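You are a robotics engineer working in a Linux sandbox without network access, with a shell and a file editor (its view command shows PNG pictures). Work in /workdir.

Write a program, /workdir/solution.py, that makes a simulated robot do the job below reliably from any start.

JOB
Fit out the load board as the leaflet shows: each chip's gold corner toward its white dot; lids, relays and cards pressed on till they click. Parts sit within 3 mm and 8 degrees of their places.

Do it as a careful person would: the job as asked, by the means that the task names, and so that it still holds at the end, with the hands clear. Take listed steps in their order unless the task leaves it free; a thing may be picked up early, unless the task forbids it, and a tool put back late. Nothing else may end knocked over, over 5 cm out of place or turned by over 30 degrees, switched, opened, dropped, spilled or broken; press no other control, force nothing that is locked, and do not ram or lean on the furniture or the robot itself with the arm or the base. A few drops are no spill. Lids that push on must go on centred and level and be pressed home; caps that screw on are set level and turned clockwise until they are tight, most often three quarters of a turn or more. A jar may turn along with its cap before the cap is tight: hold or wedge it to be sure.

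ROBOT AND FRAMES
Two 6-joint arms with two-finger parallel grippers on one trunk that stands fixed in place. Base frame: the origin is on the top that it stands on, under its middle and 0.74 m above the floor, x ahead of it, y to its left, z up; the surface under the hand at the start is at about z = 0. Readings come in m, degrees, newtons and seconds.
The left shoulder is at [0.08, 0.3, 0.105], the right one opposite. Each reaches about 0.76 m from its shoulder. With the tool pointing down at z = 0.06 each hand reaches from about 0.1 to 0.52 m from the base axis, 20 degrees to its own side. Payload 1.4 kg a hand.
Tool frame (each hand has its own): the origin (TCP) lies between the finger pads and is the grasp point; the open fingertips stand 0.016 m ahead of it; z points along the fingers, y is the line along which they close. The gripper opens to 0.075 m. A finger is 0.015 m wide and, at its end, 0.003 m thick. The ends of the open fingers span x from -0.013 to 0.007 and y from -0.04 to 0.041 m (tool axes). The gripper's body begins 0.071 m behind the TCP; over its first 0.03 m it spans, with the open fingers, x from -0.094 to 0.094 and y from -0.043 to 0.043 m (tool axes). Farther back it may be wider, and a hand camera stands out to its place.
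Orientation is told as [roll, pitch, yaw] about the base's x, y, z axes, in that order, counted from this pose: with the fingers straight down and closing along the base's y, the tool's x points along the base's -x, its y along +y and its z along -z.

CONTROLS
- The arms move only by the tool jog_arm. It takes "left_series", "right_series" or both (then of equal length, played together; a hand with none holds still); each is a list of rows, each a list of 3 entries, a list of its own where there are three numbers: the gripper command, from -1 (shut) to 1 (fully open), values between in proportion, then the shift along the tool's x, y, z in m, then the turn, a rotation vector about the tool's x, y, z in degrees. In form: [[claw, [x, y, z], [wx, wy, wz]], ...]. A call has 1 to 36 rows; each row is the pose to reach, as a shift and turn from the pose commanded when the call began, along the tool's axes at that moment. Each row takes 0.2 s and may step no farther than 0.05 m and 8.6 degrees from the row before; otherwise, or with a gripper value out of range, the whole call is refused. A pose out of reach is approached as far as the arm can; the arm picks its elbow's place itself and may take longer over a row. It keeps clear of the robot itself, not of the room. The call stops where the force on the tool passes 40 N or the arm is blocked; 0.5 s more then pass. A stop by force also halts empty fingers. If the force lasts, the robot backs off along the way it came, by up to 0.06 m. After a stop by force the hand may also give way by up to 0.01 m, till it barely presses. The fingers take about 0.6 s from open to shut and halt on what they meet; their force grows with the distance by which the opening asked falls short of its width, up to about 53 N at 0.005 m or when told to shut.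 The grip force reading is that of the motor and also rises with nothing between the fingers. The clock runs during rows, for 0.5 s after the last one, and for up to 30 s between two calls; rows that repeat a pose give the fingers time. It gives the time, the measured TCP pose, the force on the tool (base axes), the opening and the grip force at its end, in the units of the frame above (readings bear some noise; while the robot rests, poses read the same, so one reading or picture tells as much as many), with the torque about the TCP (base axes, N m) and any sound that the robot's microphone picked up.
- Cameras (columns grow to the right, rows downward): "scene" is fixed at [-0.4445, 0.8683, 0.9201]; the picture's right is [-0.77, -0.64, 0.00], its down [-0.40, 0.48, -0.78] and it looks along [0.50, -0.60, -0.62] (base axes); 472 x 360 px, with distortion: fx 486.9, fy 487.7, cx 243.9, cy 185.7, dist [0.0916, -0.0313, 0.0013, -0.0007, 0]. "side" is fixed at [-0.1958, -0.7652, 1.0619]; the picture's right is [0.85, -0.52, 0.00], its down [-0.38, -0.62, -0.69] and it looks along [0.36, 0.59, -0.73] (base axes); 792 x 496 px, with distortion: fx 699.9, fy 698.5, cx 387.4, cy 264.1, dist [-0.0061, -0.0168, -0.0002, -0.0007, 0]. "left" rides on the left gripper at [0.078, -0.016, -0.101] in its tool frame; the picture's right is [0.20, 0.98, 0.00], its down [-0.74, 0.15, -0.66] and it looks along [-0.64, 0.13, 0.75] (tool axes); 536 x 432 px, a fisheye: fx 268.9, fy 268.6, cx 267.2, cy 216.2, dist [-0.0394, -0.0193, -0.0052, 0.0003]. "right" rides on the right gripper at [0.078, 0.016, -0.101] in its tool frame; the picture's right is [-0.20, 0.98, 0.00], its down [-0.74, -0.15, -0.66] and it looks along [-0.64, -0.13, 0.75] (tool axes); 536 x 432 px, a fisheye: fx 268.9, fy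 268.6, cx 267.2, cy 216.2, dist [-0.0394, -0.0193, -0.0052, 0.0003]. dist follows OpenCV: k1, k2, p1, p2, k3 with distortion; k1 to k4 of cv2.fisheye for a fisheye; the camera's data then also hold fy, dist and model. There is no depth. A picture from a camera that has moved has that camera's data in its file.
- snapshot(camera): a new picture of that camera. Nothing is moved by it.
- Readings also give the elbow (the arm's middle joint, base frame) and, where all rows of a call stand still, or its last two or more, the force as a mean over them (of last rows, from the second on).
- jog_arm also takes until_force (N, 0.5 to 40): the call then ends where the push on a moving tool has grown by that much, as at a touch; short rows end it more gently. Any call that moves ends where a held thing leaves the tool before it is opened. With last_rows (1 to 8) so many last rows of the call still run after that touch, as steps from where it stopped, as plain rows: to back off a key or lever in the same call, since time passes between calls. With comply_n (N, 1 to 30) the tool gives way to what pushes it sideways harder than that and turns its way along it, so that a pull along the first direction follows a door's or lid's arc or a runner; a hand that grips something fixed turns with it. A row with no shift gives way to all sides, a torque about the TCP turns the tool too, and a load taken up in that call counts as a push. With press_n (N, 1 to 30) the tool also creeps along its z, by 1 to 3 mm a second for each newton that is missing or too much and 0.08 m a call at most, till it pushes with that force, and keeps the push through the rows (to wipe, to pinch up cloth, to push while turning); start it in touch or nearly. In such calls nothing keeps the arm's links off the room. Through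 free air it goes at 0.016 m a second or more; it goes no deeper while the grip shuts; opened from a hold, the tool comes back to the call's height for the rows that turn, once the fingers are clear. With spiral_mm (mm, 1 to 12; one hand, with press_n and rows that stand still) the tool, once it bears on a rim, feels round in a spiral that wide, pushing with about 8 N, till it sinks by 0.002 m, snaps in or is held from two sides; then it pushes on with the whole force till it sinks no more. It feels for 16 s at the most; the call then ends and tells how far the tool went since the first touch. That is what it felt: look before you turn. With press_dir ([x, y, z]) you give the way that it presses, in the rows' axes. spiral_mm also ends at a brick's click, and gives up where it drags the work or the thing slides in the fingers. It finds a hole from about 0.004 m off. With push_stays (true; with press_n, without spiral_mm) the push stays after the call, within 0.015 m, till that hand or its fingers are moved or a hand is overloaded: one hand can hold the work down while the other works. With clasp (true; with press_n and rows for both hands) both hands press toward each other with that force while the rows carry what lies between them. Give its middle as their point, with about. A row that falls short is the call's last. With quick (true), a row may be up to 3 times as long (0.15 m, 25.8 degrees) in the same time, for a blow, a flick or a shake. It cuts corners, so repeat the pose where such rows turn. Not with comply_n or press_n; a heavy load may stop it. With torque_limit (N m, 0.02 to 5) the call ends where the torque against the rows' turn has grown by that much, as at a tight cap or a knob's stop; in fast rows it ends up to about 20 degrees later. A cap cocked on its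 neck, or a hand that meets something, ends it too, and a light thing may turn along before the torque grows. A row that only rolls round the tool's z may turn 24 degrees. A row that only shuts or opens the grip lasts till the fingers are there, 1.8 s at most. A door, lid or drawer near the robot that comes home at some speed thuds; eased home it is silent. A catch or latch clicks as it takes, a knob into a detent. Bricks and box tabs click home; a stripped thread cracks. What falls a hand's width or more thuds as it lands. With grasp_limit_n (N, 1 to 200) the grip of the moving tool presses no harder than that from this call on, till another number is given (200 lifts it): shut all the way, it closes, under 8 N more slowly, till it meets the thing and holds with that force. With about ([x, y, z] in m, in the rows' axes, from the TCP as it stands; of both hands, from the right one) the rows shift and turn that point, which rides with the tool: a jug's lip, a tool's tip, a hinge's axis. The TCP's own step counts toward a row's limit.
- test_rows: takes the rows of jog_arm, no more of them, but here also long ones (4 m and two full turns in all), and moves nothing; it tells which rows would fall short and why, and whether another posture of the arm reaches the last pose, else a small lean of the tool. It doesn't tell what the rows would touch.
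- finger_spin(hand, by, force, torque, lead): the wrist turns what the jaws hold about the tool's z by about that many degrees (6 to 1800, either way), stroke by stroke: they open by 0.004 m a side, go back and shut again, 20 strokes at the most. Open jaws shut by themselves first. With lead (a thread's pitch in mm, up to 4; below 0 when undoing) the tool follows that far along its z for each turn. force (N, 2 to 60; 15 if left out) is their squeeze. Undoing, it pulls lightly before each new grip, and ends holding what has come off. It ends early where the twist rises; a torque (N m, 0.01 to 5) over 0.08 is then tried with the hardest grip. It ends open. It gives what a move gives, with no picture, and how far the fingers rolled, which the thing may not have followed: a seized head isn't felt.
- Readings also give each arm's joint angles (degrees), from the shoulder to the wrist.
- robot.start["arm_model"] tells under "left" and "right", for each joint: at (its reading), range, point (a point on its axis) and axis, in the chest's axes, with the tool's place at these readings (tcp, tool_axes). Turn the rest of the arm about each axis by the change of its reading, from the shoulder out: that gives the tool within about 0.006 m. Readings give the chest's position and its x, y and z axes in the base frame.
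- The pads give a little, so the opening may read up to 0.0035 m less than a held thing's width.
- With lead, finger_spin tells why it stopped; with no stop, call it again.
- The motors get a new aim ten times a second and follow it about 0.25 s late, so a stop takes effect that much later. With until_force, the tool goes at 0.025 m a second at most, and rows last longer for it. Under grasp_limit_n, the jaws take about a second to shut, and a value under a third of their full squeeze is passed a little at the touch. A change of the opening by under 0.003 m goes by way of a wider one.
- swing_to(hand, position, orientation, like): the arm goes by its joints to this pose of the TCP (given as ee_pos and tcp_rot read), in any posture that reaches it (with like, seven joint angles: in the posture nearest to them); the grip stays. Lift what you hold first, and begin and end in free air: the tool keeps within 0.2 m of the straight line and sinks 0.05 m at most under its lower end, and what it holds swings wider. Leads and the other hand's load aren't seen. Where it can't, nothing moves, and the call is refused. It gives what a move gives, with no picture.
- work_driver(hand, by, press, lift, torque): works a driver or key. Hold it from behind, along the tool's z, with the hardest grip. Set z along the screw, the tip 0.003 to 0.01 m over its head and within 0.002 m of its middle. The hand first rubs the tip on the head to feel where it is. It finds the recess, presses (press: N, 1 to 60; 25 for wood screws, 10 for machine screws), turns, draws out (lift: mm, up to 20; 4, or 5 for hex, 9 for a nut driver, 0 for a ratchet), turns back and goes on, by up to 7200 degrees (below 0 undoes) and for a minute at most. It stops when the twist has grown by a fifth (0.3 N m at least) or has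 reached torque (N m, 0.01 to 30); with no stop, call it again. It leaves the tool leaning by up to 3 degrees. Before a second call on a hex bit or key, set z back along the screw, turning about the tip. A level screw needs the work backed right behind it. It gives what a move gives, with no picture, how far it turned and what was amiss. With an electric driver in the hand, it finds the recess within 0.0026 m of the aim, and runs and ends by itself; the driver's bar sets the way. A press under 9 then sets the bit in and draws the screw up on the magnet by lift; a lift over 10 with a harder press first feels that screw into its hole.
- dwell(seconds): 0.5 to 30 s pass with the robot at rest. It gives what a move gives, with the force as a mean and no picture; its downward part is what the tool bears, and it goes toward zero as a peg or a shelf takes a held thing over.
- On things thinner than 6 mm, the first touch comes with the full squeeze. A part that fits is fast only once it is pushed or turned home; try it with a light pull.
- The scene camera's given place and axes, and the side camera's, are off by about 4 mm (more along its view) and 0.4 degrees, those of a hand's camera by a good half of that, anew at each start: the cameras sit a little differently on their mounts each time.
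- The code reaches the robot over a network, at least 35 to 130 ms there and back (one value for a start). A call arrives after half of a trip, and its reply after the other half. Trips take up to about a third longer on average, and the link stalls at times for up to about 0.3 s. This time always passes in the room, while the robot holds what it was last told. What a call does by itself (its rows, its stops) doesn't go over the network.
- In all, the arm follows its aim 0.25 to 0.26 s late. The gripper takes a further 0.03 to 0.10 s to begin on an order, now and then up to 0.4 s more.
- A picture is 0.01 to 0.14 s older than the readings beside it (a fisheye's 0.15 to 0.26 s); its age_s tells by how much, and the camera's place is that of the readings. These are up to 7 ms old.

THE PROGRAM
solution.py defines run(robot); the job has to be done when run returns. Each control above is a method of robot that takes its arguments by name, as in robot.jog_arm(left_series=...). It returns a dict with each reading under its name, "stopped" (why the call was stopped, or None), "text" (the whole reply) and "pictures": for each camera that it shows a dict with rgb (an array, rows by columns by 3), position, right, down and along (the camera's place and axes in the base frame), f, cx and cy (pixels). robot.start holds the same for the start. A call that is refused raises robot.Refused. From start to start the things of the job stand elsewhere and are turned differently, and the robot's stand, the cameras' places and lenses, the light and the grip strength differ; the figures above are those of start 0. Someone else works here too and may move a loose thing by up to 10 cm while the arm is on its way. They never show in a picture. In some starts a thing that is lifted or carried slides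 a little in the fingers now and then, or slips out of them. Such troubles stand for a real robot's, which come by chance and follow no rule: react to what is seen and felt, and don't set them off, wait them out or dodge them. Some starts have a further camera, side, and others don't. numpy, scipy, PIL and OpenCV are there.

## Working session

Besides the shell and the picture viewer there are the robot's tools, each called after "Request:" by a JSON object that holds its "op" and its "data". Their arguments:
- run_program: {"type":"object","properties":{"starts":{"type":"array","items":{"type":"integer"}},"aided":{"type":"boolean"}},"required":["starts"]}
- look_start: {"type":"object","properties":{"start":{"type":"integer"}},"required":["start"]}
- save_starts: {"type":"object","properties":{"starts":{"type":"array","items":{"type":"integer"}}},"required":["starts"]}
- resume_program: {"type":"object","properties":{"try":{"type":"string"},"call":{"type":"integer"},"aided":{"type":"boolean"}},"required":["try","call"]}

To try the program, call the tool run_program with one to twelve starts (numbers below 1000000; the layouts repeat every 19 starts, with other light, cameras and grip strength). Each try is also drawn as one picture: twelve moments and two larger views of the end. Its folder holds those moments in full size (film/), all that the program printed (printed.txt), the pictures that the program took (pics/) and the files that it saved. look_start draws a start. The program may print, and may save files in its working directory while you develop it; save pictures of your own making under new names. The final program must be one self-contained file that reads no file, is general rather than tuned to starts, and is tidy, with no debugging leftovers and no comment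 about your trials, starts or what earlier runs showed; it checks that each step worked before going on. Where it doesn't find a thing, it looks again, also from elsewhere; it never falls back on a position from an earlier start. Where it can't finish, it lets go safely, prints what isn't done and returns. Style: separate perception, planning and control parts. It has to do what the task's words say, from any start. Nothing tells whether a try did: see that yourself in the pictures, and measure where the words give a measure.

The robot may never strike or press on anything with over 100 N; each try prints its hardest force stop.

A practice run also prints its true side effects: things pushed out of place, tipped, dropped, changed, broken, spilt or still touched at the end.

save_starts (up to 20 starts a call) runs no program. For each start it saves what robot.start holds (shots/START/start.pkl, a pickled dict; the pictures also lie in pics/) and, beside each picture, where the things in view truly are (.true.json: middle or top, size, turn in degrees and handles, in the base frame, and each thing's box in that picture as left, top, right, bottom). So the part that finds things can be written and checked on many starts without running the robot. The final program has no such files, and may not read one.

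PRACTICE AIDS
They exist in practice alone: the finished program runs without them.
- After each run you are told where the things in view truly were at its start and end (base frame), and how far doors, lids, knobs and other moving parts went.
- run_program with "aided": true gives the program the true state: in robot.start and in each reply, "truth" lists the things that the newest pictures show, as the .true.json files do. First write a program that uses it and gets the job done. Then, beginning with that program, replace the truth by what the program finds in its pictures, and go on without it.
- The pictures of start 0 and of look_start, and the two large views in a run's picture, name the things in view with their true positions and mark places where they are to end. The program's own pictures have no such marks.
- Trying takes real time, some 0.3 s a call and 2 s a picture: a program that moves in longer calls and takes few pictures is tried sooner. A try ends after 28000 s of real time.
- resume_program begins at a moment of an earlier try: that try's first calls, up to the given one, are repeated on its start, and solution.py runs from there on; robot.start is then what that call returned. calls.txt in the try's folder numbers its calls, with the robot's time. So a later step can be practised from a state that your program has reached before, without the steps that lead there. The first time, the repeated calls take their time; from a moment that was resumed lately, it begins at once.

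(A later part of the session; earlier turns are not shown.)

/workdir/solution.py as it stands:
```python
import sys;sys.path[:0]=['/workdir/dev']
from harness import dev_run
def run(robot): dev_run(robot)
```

View /tmp/m.png

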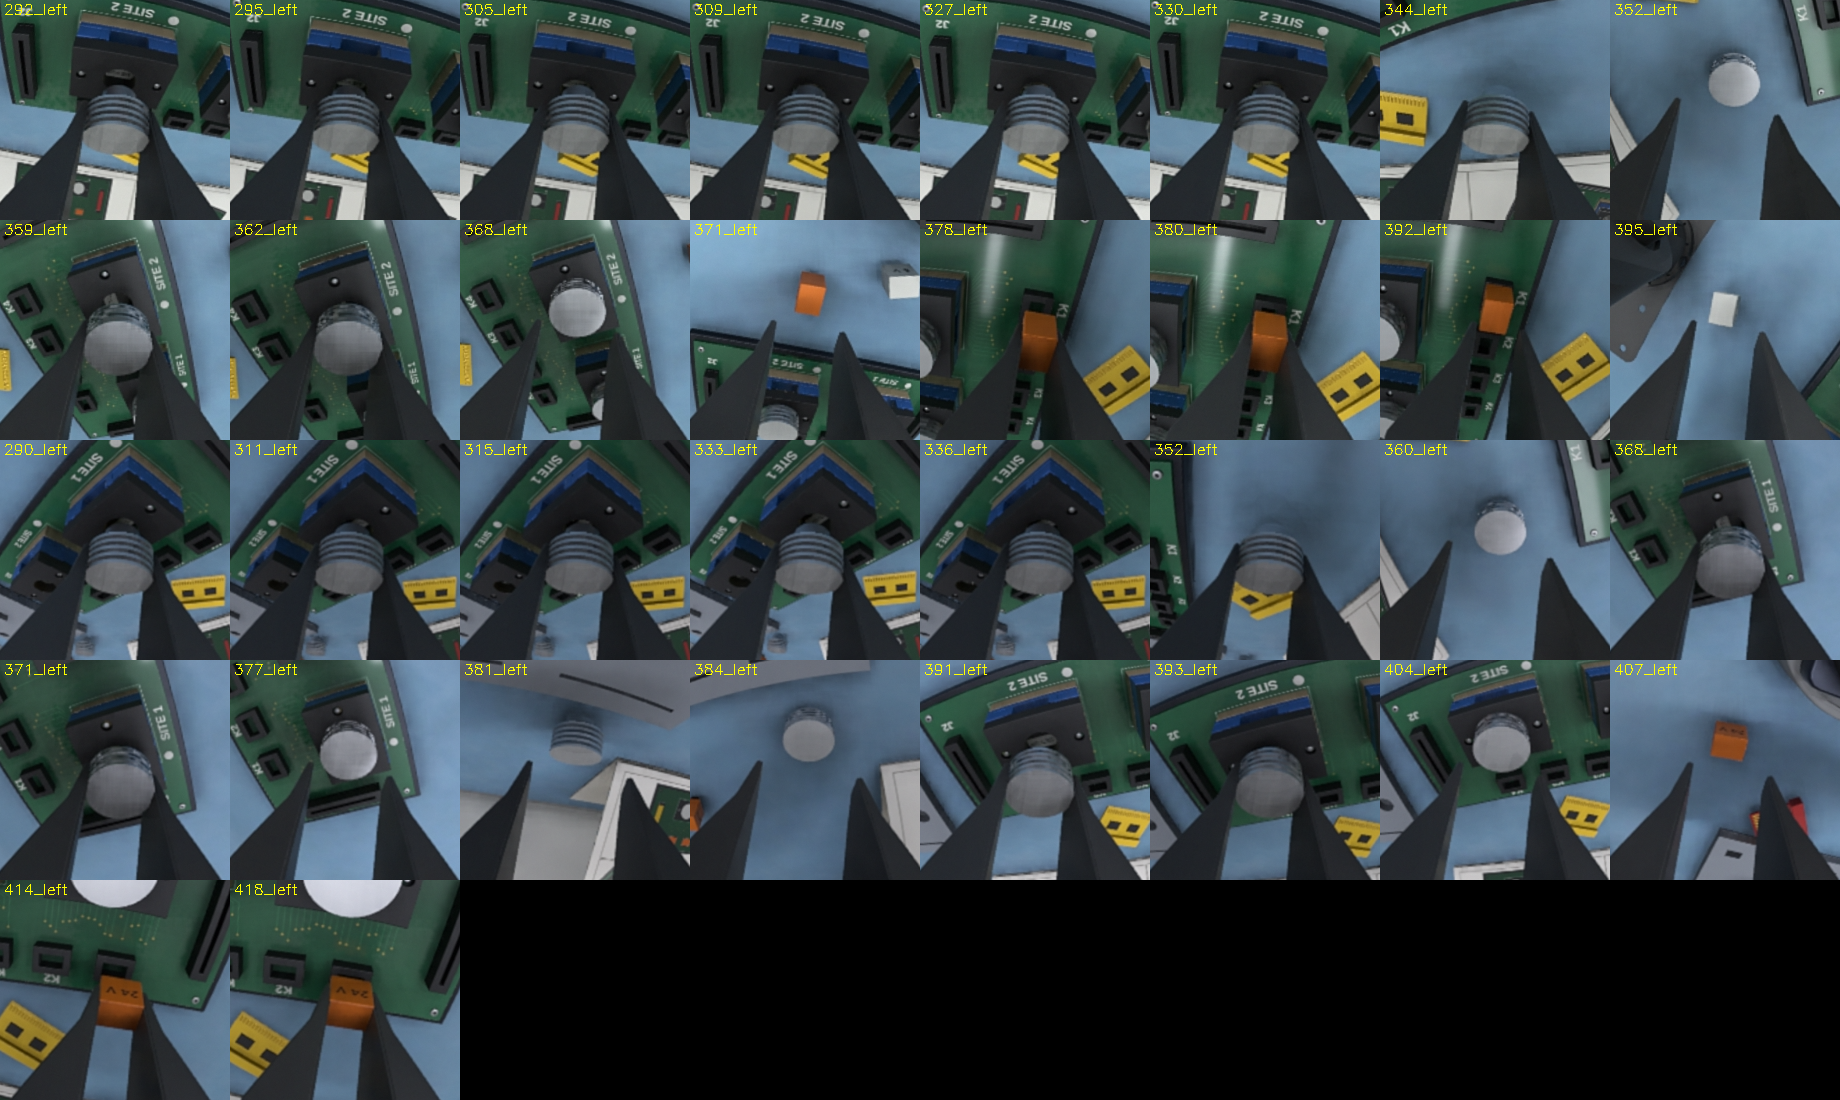

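```bash
cd /workdir; python dev/build.py && python -c "import solution" && cp solution.py dev/bak/solution_v2.py && rm -rf dev/bak/src9 && cp -r src dev/bak/src9; diff dev/bak/solution_v1.py solution.py
```

```text
used once: []
unknown: set()
lines 2995 long []
1292,1293c1292,1293
<     """Looks for parts in their own places on the tray."""
<     matches = []
---
>     """Looks for parts in their own places on the tray. The pictures may disagree a little, so each is rated by itself."""
>     matches, spread = [], (2, 2, 1.5, 1.5, 1.5, 3)
1300c1300,1302
<                 matches.append(judge(seen_in, kind.shape, kind.colour, place, (2, 2, 1.5, 1.5, 1.5, 3), others))
---
>                 place = judge(seen_in, kind.shape, kind.colour, place, spread, others).pose
>                 qualities = [judge([view], kind.shape, kind.colour, place, spread, others).quality for view in seen_in]
>                 matches.append(Match(np.mean(qualities), place))
2050c2052
< def plan_action(planner, spots, tray, detours):
---
> def plan_action(planner, spots, perches, detours):
2054,2055d2055
<     homes = [tray @ home for home in CHIP.homes] if planner.kind is CHIP and tray is not None else []
<     perches = [place for place in homes if planner.terrain.height(place[:3, 3]) < PEDESTAL_TOP + 2]
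2276a2277,2284
>     def perches(self, part):
>         """The poses in which a chip may be set on a pedestal: on its own, or on any bare one if no chip is missing."""
>         if part.kind is not CHIP or self.tray is None:
>             return []
>         terrain = self.terrain(part)
>         bare = [place for place in self.tray @ np.array(CHIP.homes) if terrain.height(place[:3, 3]) < PEDESTAL_TOP + 2]
>         return [place for place in bare if not self.missing(CHIP) or norm(place[:3, 3] - part.pose[:3, 3]) < 12]
> 
2443a2452,2455
>     def find_tray(self, views):
>         match = find_tray(views, self.cell.board)
>         self.cell.tray = match.pose if match.quality > FAIR_MATCH else None
> 
2460a2473,2474
>                 if cell.tray is None:
>                     self.find_tray(views)
2487,2488c2501
<         tray = find_tray(self.views, cell.board)
<         cell.tray = tray.pose if tray.quality > FAIR_MATCH else None
---
>         self.find_tray(self.views)
2859c2872,2873
<             action = plan_action(planners[part], cell.free_spots(part)[max(0, part.detours - 3):], cell.tray, part.detours)
---
>             spots = cell.free_spots(part)[max(0, part.detours - 3):]
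>             action = plan_action(planners[part], spots, cell.perches(part), part.detours)
```

Request:
{"op": "run_program", "data": {"starts": [380000,380001,380002,380003,380004,380005,380006,380007,380008,380009]}}

```text
start 380000: the program ran to its end; ended at 816 s after 489 calls; force stops 0; side effects: none; picture: runs/045_start380000/film.png
truly, at the start (base frame, m): contact block middle [0.338, 0.319, 0.009], turned 77.0 degrees; chip nest middle [0.203, 0.335, 0.007], turned 176.0 degrees; set-up chip middle [0.297, -0.158, 0.025], turned -90.0 degrees; heat sink middle [0.4, 0.066, 0.014], turned -156.0 degrees; contact block middle [0.415, 0.371, 0.009], turned -126.0 degrees; chip nest middle [0.301, 0.426, 0.007], turned -47.0 degrees; set-up chip middle [0.297, -0.206, 0.025], turned 0.0 degrees; heat sink middle [0.48, -0.26, 0.014], turned 57.0 degrees; socket lid middle [0.533, 0.397, 0.005], turned 100.0 degrees; socket lid middle [0.421, 0.16, 0.005], turned 45.0 degrees; orange relay middle [0.397, 0.003, 0.015], turned 2.0 degrees; white relay middle [0.444, -0.178, 0.015], turned 2.0 degrees; orange relay middle [0.137, -0.187, 0.015], turned -104.0 degrees; orange relay middle [0.566, -0.146, 0.015], turned -38.0 degrees; red plug-in card middle [0.153, -0.292, 0.004], turned 37.0 degrees; yellow plug-in card middle [0.176, 0.098, 0.004], turned -149.0 degrees
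truly, at the end (base frame, m): contact block middle [0.264, 0.119, 0.022], turned 90.0 degrees; chip nest middle [0.264, 0.119, 0.03], turned 90.0 degrees; set-up chip middle [0.265, 0.119, 0.033], turned -90.0 degrees; heat sink middle [0.264, 0.119, 0.049], turned -157.0 degrees; contact block middle [0.264, 0.031, 0.022], turned -90.0 degrees; chip nest middle [0.264, 0.031, 0.03], turned -90.0 degrees; set-up chip middle [0.264, 0.03, 0.033], turned -90.0 degrees; heat sink middle [0.264, 0.03, 0.049], turned 57.0 degrees; socket lid middle [0.264, 0.031, 0.041], turned 90.0 degrees; socket lid middle [0.264, 0.119, 0.041], turned 90.0 degrees; orange relay middle [0.33, 0.132, 0.03], turned 89.0 degrees; white relay middle [0.33, 0.094, 0.029], turned -90.0 degrees; orange relay middle [0.33, 0.056, 0.03], turned -90.0 degrees; orange relay middle [0.33, 0.018, 0.029], turned 90.0 degrees; red plug-in card middle [0.29, 0.183, 0.04], turned 90.0 degrees; yellow plug-in card middle [0.29, -0.033, 0.039], turned -90.0 degrees
The board is fitted out.

start 380001: the program ran to its end; ended at 867 s after 512 calls; force stops 0; side effects: none; picture: runs/045_start380001/film.png
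truly, at the start (base frame, m): contact block middle [0.285, 0.311, 0.009], turned 99.0 degrees; chip nest middle [0.142, 0.125, 0.007], turned -151.0 degrees; set-up chip middle [0.297, -0.258, 0.025], turned -90.0 degrees; heat sink middle [0.392, -0.121, 0.014], turned -3.0 degrees; contact block middle [0.187, 0.321, 0.009], turned 45.0 degrees; chip nest middle [0.39, 0.371, 0.007], turned 82.0 degrees; set-up chip middle [0.297, -0.306, 0.025], turned 0.0 degrees; heat sink middle [0.161, -0.345, 0.014], turned 141.0 degrees; socket lid middle [0.412, 0.022, 0.005], turned -71.0 degrees; socket lid middle [0.305, 0.207, 0.005], turned 162.0 degrees; orange relay middle [0.538, -0.315, 0.015], turned 60.0 degrees; white relay middle [0.181, -0.27, 0.015], turned -87.0 degrees; orange relay middle [0.089, -0.112, 0.015], turned -18.0 degrees; orange relay middle [0.262, -0.403, 0.015], turned 134.0 degrees; red plug-in card middle [0.352, -0.412, 0.004], turned -17.0 degrees; yellow plug-in card middle [0.149, -0.114, 0.004], turned 75.0 degrees
truly, at the end (base frame, m): contact block middle [0.264, -0.069, 0.022], turned 90.0 degrees; chip nest middle [0.264, 0.019, 0.03], turned -90.0 degrees; set-up chip middle [0.264, 0.019, 0.033], turned -90.0 degrees; heat sink middle [0.264, -0.069, 0.049], turned -3.0 degrees; contact block middle [0.264, 0.019, 0.022], turned 90.0 degrees; chip nest middle [0.264, -0.069, 0.03], turned 91.0 degrees; set-up chip middle [0.264, -0.069, 0.033], turned -89.0 degrees; heat sink middle [0.264, 0.019, 0.049], turned 172.0 degrees; socket lid middle [0.264, -0.069, 0.041], turned -90.0 degrees; socket lid middle [0.264, 0.019, 0.041], turned 90.0 degrees; orange relay middle [0.33, -0.044, 0.029], turned 90.0 degrees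; white relay middle [0.33, -0.006, 0.029], turned -90.0 degrees; orange relay middle [0.33, -0.082, 0.029], turned 90.0 degrees; orange relay middle [0.33, 0.032, 0.029], turned 90.0 degrees; red plug-in card middle [0.29, 0.083, 0.039], turned -90.0 degrees; yellow plug-in card middle [0.29, -0.133, 0.04], turned 90.0 degrees
orange relay in K1: stopped in row 18 (left hand): the held thing left the tool; the commanded pose is now the measured one; trying anew
The board is fitted out.

start 380002: the program ran to its end; ended at 740 s after 457 calls; force stops 0; side effects: none; picture: runs/045_start380002/film.png
truly, at the start (base frame, m): contact block middle [0.376, 0.215, 0.009], turned 88.0 degrees; chip nest middle [0.286, 0.107, 0.007], turned -81.0 degrees; set-up chip middle [0.297, -0.358, 0.025], turned -90.0 degrees; heat sink middle [0.408, -0.216, 0.014], turned 46.0 degrees; contact block middle [0.112, 0.086, 0.009], turned -172.0 degrees; chip nest middle [0.09, 0.16, 0.007], turned -1.0 degrees; set-up chip middle [0.297, -0.406, 0.025], turned 0.0 degrees; heat sink middle [0.144, -0.279, 0.014], turned 103.0 degrees; socket lid middle [0.363, 0.111, 0.005], turned 107.0 degrees; socket lid middle [0.455, 0.195, 0.005], turned 34.0 degrees; orange relay middle [0.195, -0.469, 0.015], turned 56.0 degrees; white relay middle [0.427, -0.112, 0.015], turned -79.0 degrees; orange relay middle [0.085, -0.091, 0.015], turned 113.0 degrees; orange relay middle [0.175, -0.211, 0.015], turned 3.0 degrees; red plug-in card middle [0.547, -0.48, 0.004], turned 72.0 degrees; yellow plug-in card middle [0.422, -0.016, 0.004], turned 85.0 degrees
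truly, at the end (base frame, m): contact block middle [0.264, -0.169, 0.022], turned 90.0 degrees; chip nest middle [0.264, -0.081, 0.03], turned -90.0 degrees; set-up chip middle [0.264, -0.081, 0.033], turned -90.0 degrees; heat sink middle [0.264, -0.081, 0.049], turned 45.0 degrees; contact block middle [0.264, -0.081, 0.022], turned 90.0 degrees; chip nest middle [0.264, -0.169, 0.03], turned -90.0 degrees; set-up chip middle [0.264, -0.168, 0.033], turned -90.0 degrees; heat sink middle [0.264, -0.169, 0.049], turned 102.0 degrees; socket lid middle [0.264, -0.169, 0.041], turned 90.0 degrees; socket lid middle [0.264, -0.081, 0.041], turned 90.0 degrees; orange relay middle [0.33, -0.144, 0.029], turned 90.0 degrees; white relay middle [0.33, -0.106, 0.029], turned -90.0 degrees; orange relay middle [0.33, -0.182, 0.029], turned 90.0 degrees; orange relay middle [0.33, -0.068, 0.029], turned -90.0 degrees; red plug-in card middle [0.29, -0.017, 0.039], turned 90.0 degrees; yellow plug-in card middle [0.29, -0.233, 0.039], turned -90.0 degrees
contact block on site 1: the contact block is not where it was seen; trying anew
The board is fitted out.

start 380003: the program ran to its end; ended at 857 s after 495 calls; force stops 0; side effects: none; picture: runs/045_start380003/film.png
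truly, at the start (base frame, m): contact block middle [0.192, 0.487, 0.009], turned -69.0 degrees; chip nest middle [0.416, 0.241, 0.007], turned 147.0 degrees; set-up chip middle [0.297, -0.058, 0.025], turned -90.0 degrees; heat sink middle [0.097, -0.078, 0.014], turned 127.0 degrees; contact block middle [0.431, 0.43, 0.009], turned -41.0 degrees; chip nest middle [0.379, 0.523, 0.007], turned -56.0 degrees; set-up chip middle [0.297, -0.106, 0.025], turned 0.0 degrees; heat sink middle [0.09, 0.008, 0.014], turned 147.0 degrees; socket lid middle [0.416, 0.087, 0.005], turned -59.0 degrees; socket lid middle [0.341, 0.423, 0.005], turned -45.0 degrees; orange relay middle [0.169, 0.103, 0.015], turned -71.0 degrees; white relay middle [0.077, 0.111, 0.015], turned 155.0 degrees; orange relay middle [0.448, 0.025, 0.015], turned -13.0 degrees; orange relay middle [0.22, -0.196, 0.015], turned -171.0 degrees; red plug-in card middle [0.489, -0.104, 0.004], turned -50.0 degrees; yellow plug-in card middle [0.499, -0.235, 0.004], turned -137.0 degrees
truly, at the end (base frame, m): contact block middle [0.264, 0.219, 0.022], turned -90.0 degrees; chip nest middle [0.264, 0.131, 0.03], turned -90.0 degrees; set-up chip middle [0.264, 0.22, 0.033], turned -90.0 degrees; heat sink middle [0.264, 0.218, 0.049], turned 126.0 degrees; contact block middle [0.264, 0.131, 0.022], turned -90.0 degrees; chip nest middle [0.264, 0.219, 0.03], turned -90.0 degrees; set-up chip middle [0.264, 0.131, 0.033], turned -90.0 degrees; heat sink middle [0.264, 0.13, 0.049], turned 147.0 degrees; socket lid middle [0.264, 0.131, 0.041], turned 90.0 degrees; socket lid middle [0.264, 0.219, 0.041], turned -90.0 degrees; orange relay middle [0.33, 0.232, 0.029], turned -90.0 degrees;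 white relay middle [0.33, 0.194, 0.029], turned -90.0 degrees; orange relay middle [0.33, 0.118, 0.029], turned -90.0 degrees; orange relay middle [0.33, 0.156, 0.03], turned -90.0 degrees; red plug-in card middle [0.29, 0.283, 0.039], turned -90.0 degrees; yellow plug-in card middle [0.29, 0.067, 0.04], turned -90.0 degrees
contact block on site 2: the contact block is not where it was seen; trying anew
The board is fitted out.

start 380004: the program ran to its end; ended at 772 s after 495 calls; force stops 0; side effects: none; picture: runs/045_start380004/film.png
truly, at the start (base frame, m): contact block middle [0.318, 0.576, 0.009], turned 15.0 degrees; chip nest middle [0.431, 0.678, 0.007], turned -105.0 degrees; set-up chip middle [0.297, 0.142, 0.025], turned -90.0 degrees; heat sink middle [0.167, 0.495, 0.014], turned -83.0 degrees; contact block middle [0.212, 0.755, 0.009], turned -62.0 degrees; chip nest middle [0.325, 0.771, 0.007], turned -95.0 degrees; set-up chip middle [0.297, 0.094, 0.025], turned 0.0 degrees; heat sink middle [0.533, 0.119, 0.014], turned -48.0 degrees; socket lid middle [0.426, 0.768, 0.005], turned 41.0 degrees; socket lid middle [0.108, 0.597, 0.005], turned -86.0 degrees; orange relay middle [0.414, 0.417, 0.015], turned 79.0 degrees; white relay middle [0.131, 0.112, 0.015], turned 115.0 degrees; orange relay middle [0.188, 0.034, 0.011], turned 73.0 degrees; orange relay middle [0.084, 0.144, 0.015], turned 24.0 degrees; red plug-in card middle [0.431, -0.017, 0.004], turned -115.0 degrees; yellow plug-in card middle [0.292, -0.012, 0.004], turned 114.0 degrees
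truly, at the end (base frame, m): contact block middle [0.264, 0.419, 0.022], turned -90.0 degrees; chip nest middle [0.264, 0.419, 0.03], turned 90.0 degrees; set-up chip middle [0.264, 0.331, 0.033], turned -90.0 degrees; heat sink middle [0.264, 0.419, 0.049], turned -82.0 degrees; contact block middle [0.264, 0.331, 0.022], turned -90.0 degrees; chip nest middle [0.264, 0.331, 0.03], turned 90.0 degrees; set-up chip middle [0.263, 0.42, 0.033], turned -90.0 degrees; heat sink middle [0.264, 0.331, 0.049], turned -47.0 degrees; socket lid middle [0.264, 0.331, 0.041], turned -90.0 degrees; socket lid middle [0.264, 0.419, 0.041], turned -90.0 degrees; orange relay middle [0.33, 0.356, 0.03], turned 90.0 degrees; white relay middle [0.33, 0.394, 0.029], turned 89.0 degrees; orange relay middle [0.33, 0.318, 0.03], turned 90.0 degrees; orange relay middle [0.33, 0.432, 0.03], turned 90.0 degrees; red plug-in card middle [0.29, 0.483, 0.04], turned 90.0 degrees; yellow plug-in card middle [0.29, 0.267, 0.039], turned -90.0 degrees
The board is fitted out.

start 380005: the program ran to its end; ended at 719 s after 459 calls; force stops 0; side effects: none; picture: runs/045_start380005/film.png
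truly, at the start (base frame, m): contact block middle [0.431, 0.436, 0.009], turned -83.0 degrees; chip nest middle [0.254, 0.499, 0.007], turned -118.0 degrees; set-up chip middle [0.276, 0.052, 0.025], turned -98.0 degrees; heat sink middle [0.362, -0.123, 0.014], turned -86.0 degrees; contact block middle [0.309, 0.664, 0.009], turned -138.0 degrees; chip nest middle [0.26, 0.582, 0.007], turned -25.0 degrees; set-up chip middle [0.269, 0.004, 0.025], turned -8.0 degrees; heat sink middle [0.468, 0.014, 0.014], turned -120.0 degrees; socket lid middle [0.058, 0.431, 0.005], turned 121.0 degrees; socket lid middle [0.473, 0.621, 0.005], turned 37.0 degrees; orange relay middle [0.166, 0.234, 0.015], turned -179.0 degrees; white relay middle [0.14, 0.289, 0.015], turned 111.0 degrees; orange relay middle [0.092, -0.056, 0.015], turned -89.0 degrees; orange relay middle [0.472, -0.083, 0.015], turned 157.0 degrees; red plug-in card middle [0.173, 0.012, 0.011], turned -8.0 degrees; yellow plug-in card middle [0.413, 0.273, 0.004], turned -32.0 degrees
truly, at the end (base frame, m): contact block middle [0.264, 0.319, 0.022], turned -90.0 degrees; chip nest middle [0.264, 0.319, 0.03], turned 90.0 degrees; set-up chip middle [0.264, 0.232, 0.033], turned -90.0 degrees; heat sink middle [0.264, 0.231, 0.049], turned -85.0 degrees; contact block middle [0.264, 0.231, 0.022], turned -90.0 degrees; chip nest middle [0.264, 0.231, 0.03], turned -90.0 degrees; set-up chip middle [0.264, 0.319, 0.033], turned -90.0 degrees; heat sink middle [0.264, 0.319, 0.049], turned -120.0 degrees; socket lid middle [0.264, 0.231, 0.041], turned 90.0 degrees; socket lid middle [0.264, 0.319, 0.041], turned 90.0 degrees; orange relay middle [0.33, 0.332, 0.029], turned -90.0 degrees;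 white relay middle [0.33, 0.294, 0.029], turned 90.0 degrees; orange relay middle [0.33, 0.256, 0.029], turned -90.0 degrees; orange relay middle [0.33, 0.218, 0.029], turned 90.0 degrees; red plug-in card middle [0.29, 0.383, 0.04], turned -90.0 degrees; yellow plug-in card middle [0.29, 0.167, 0.039], turned -90.0 degrees
The board is fitted out.

start 380006: the program ran to its end; ended at 784 s after 484 calls; force stops 0; side effects: none; picture: runs/045_start380006/film.png
truly, at the start (base frame, m): contact block middle [0.406, 0.23, 0.009], turned -176.0 degrees; chip nest middle [0.163, 0.339, 0.007], turned 125.0 degrees; set-up chip middle [0.297, -0.058, 0.025], turned -90.0 degrees; heat sink middle [0.114, -0.104, 0.014], turned -53.0 degrees; contact block middle [0.172, 0.499, 0.009], turned -177.0 degrees; chip nest middle [0.43, 0.317, 0.007], turned 16.0 degrees; set-up chip middle [0.297, -0.106, 0.025], turned 0.0 degrees; heat sink middle [0.179, -0.1, 0.014], turned -47.0 degrees; socket lid middle [0.261, 0.455, 0.005], turned 120.0 degrees; socket lid middle [0.257, 0.565, 0.005], turned 163.0 degrees; orange relay middle [0.274, -0.207, 0.015], turned 109.0 degrees; white relay middle [0.175, 0.206, 0.015], turned 108.0 degrees; orange relay middle [0.168, 0.133, 0.015], turned -172.0 degrees; orange relay middle [0.57, -0.004, 0.015], turned 139.0 degrees; red plug-in card middle [0.445, 0.143, 0.004], turned -93.0 degrees; yellow plug-in card middle [0.427, -0.095, 0.011], turned -176.0 degrees
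truly, at the end (base frame, m): contact block middle [0.264, 0.219, 0.022], turned 90.0 degrees; chip nest middle [0.264, 0.131, 0.03], turned -90.0 degrees; set-up chip middle [0.263, 0.219, 0.033], turned -90.0 degrees; heat sink middle [0.263, 0.131, 0.049], turned -53.0 degrees; contact block middle [0.264, 0.131, 0.022], turned 90.0 degrees; chip nest middle [0.264, 0.219, 0.03], turned -90.0 degrees; set-up chip middle [0.264, 0.132, 0.033], turned -90.0 degrees; heat sink middle [0.264, 0.219, 0.049], turned -48.0 degrees; socket lid middle [0.264, 0.219, 0.041], turned 90.0 degrees; socket lid middle [0.264, 0.131, 0.041], turned 90.0 degrees; orange relay middle [0.33, 0.156, 0.029], turned -90.0 degrees; white relay middle [0.33, 0.194, 0.03], turned 90.0 degrees; orange relay middle [0.33, 0.232, 0.029], turned -90.0 degrees; orange relay middle [0.33, 0.118, 0.029], turned 91.0 degrees; red plug-in card middle [0.29, 0.283, 0.039], turned -90.0 degrees; yellow plug-in card middle [0.29, 0.067, 0.039], turned -90.0 degrees
contact block on site 2: the contact block is not where it was seen; trying anew
The board is fitted out.

start 380007: the program ran to its end; ended at 786 s after 476 calls; force stops 0; side effects: none; picture: runs/045_start380007/film.png
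truly, at the start (base frame, m): contact block middle [0.444, 0.154, 0.009], turned 101.0 degrees; chip nest middle [0.259, 0.327, 0.007], turned -64.0 degrees; set-up chip middle [0.301, -0.143, 0.025], turned -91.0 degrees; heat sink middle [0.459, -0.188, 0.014], turned -79.0 degrees; contact block middle [0.334, 0.444, 0.009], turned -28.0 degrees; chip nest middle [0.173, 0.332, 0.007], turned 100.0 degrees; set-up chip middle [0.301, -0.191, 0.025], turned -1.0 degrees; heat sink middle [0.348, -0.105, 0.018], turned 13.0 degrees; socket lid middle [0.38, 0.363, 0.005], turned 141.0 degrees; socket lid middle [0.496, 0.336, 0.005], turned -73.0 degrees; orange relay middle [0.181, -0.073, 0.015], turned -60.0 degrees; white relay middle [0.138, -0.123, 0.015], turned -116.0 degrees; orange relay middle [0.431, 0.011, 0.015], turned -96.0 degrees; orange relay middle [0.347, -0.289, 0.015], turned 119.0 degrees; red plug-in card middle [0.113, 0.006, 0.004], turned 0.0 degrees; yellow plug-in card middle [0.414, -0.057, 0.011], turned -90.0 degrees
truly, at the end (base frame, m): contact block middle [0.264, 0.031, 0.022], turned 90.0 degrees; chip nest middle [0.264, 0.119, 0.03], turned -90.0 degrees; set-up chip middle [0.264, 0.118, 0.033], turned -90.0 degrees; heat sink middle [0.264, 0.031, 0.049], turned -49.0 degrees; contact block middle [0.264, 0.119, 0.022], turned -90.0 degrees; chip nest middle [0.264, 0.031, 0.03], turned -90.0 degrees; set-up chip middle [0.264, 0.031, 0.033], turned -90.0 degrees; heat sink middle [0.264, 0.119, 0.049], turned 43.0 degrees; socket lid middle [0.264, 0.119, 0.041], turned 90.0 degrees; socket lid middle [0.264, 0.031, 0.041], turned -90.0 degrees; orange relay middle [0.33, 0.132, 0.029], turned -90.0 degrees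; white relay middle [0.33, 0.094, 0.029], turned -90.0 degrees; orange relay middle [0.33, 0.018, 0.029], turned -90.0 degrees; orange relay middle [0.33, 0.056, 0.03], turned 90.0 degrees; red plug-in card middle [0.29, 0.183, 0.039], turned -90.0 degrees; yellow plug-in card middle [0.29, -0.033, 0.039], turned -90.0 degrees
The board is fitted out.

start 380008: the program ran to its end; ended at 837 s after 502 calls; force stops 0; side effects: none; picture: runs/045_start380008/film.png
truly, at the start (base frame, m): contact block middle [0.067, 0.144, 0.009], turned -144.0 degrees; chip nest middle [0.352, 0.153, 0.007], turned 66.0 degrees; set-up chip middle [0.297, -0.358, 0.025], turned -90.0 degrees; heat sink middle [0.379, 0.051, 0.014], turned 111.0 degrees; contact block middle [0.268, 0.221, 0.009], turned -56.0 degrees; chip nest middle [0.135, 0.057, 0.007], turned 154.0 degrees; set-up chip middle [0.297, -0.406, 0.025], turned 0.0 degrees; heat sink middle [0.184, -0.223, 0.014], turned 149.0 degrees; socket lid middle [0.255, 0.064, 0.005], turned 118.0 degrees; socket lid middle [0.498, 0.12, 0.005], turned 131.0 degrees; orange relay middle [0.162, -0.508, 0.015], turned 148.0 degrees; white relay middle [0.432, -0.097, 0.015], turned -31.0 degrees; orange relay middle [0.415, -0.222, 0.015], turned 73.0 degrees; orange relay middle [0.171, -0.281, 0.015], turned -138.0 degrees; red plug-in card middle [0.466, -0.501, 0.004], turned 6.0 degrees; yellow plug-in card middle [0.371, -0.512, 0.004], turned -105.0 degrees
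truly, at the end (base frame, m): contact block middle [0.264, -0.169, 0.022], turned 90.0 degrees; chip nest middle [0.264, -0.169, 0.03], turned -90.0 degrees; set-up chip middle [0.264, -0.081, 0.033], turned -91.0 degrees; heat sink middle [0.264, -0.169, 0.049], turned 111.0 degrees; contact block middle [0.264, -0.081, 0.022], turned -90.0 degrees; chip nest middle [0.264, -0.081, 0.03], turned 90.0 degrees; set-up chip middle [0.264, -0.169, 0.033], turned -90.0 degrees; heat sink middle [0.264, -0.081, 0.049], turned 149.0 degrees; socket lid middle [0.264, -0.081, 0.041], turned 90.0 degrees; socket lid middle [0.264, -0.169, 0.041], turned 90.0 degrees; orange relay middle [0.33, -0.068, 0.029], turned -90.0 degrees; white relay middle [0.33, -0.106, 0.029], turned -90.0 degrees; orange relay middle [0.33, -0.144, 0.029], turned 90.0 degrees; orange relay middle [0.33, -0.182, 0.029], turned -90.0 degrees; red plug-in card middle [0.29, -0.017, 0.04], turned 90.0 degrees; yellow plug-in card middle [0.29, -0.233, 0.04], turned -90.0 degrees
white relay in K2: the white relay is not where it was seen; trying anew
The board is fitted out.

start 380009: the program ran to its end; ended at 916 s after 524 calls; force stops 0; side effects: none; picture: runs/045_start380009/film.png
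truly, at the start (base frame, m): contact block middle [0.421, 0.323, 0.009], turned 132.0 degrees; chip nest middle [0.109, 0.422, 0.007], turned -93.0 degrees; set-up chip middle [0.297, -0.058, 0.025], turned -90.0 degrees; heat sink middle [0.13, 0.04, 0.014], turned 93.0 degrees; contact block middle [0.081, 0.531, 0.009], turned 59.0 degrees; chip nest middle [0.419, 0.488, 0.007], turned 156.0 degrees; set-up chip middle [0.297, -0.106, 0.025], turned 0.0 degrees; heat sink middle [0.031, -0.082, 0.014], turned 100.0 degrees; socket lid middle [0.26, 0.476, 0.005], turned 56.0 degrees; socket lid middle [0.434, 0.213, 0.005], turned -103.0 degrees; orange relay middle [0.395, 0.043, 0.015], turned 92.0 degrees; white relay middle [0.43, 0.029, 0.015], turned 67.0 degrees; orange relay middle [0.409, 0.094, 0.015], turned -136.0 degrees; orange relay middle [0.401, -0.189, 0.008], turned 156.0 degrees; red plug-in card middle [0.142, -0.053, 0.004], turned 63.0 degrees; yellow plug-in card middle [0.515, -0.077, 0.004], turned -179.0 degrees
truly, at the end (base frame, m): contact block middle [0.264, 0.131, 0.022], turned 90.0 degrees; chip nest middle [0.264, 0.131, 0.03], turned -90.0 degrees; set-up chip middle [0.264, 0.22, 0.033], turned -90.0 degrees; heat sink middle [0.264, 0.219, 0.049], turned 93.0 degrees; contact block middle [0.264, 0.219, 0.022], turned -90.0 degrees; chip nest middle [0.264, 0.219, 0.03], turned 90.0 degrees; set-up chip middle [0.264, 0.132, 0.033], turned -90.0 degrees; heat sink middle [0.264, 0.131, 0.049], turned 99.0 degrees; socket lid middle [0.264, 0.219, 0.041], turned -90.0 degrees; socket lid middle [0.264, 0.131, 0.041], turned -90.0 degrees; orange relay middle [0.33, 0.156, 0.029], turned 91.0 degrees; white relay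 middle [0.33, 0.194, 0.03], turned 91.0 degrees; orange relay middle [0.33, 0.232, 0.03], turned 90.0 degrees; orange relay middle [0.33, 0.118, 0.029], turned -90.0 degrees; red plug-in card middle [0.29, 0.284, 0.039], turned -90.0 degrees; yellow plug-in card middle [0.29, 0.067, 0.039], turned -90.0 degrees
orange relay in K4: out of reach; trying anew
The board is fitted out.
```

```bash
cd /workdir; cmp solution.py dev/bak/solution_v2.py && echo same; wc -l solution.py; ls runs | tail -15
```

```text
same
2995 solution.py
043_start70459
044_start1905
044_start1909
044_start678913
044_start70459
045_start380000
045_start380001
045_start380002
045_start380003
045_start380004
045_start380005
045_start380006
045_start380007
045_start380008
045_start380009
```

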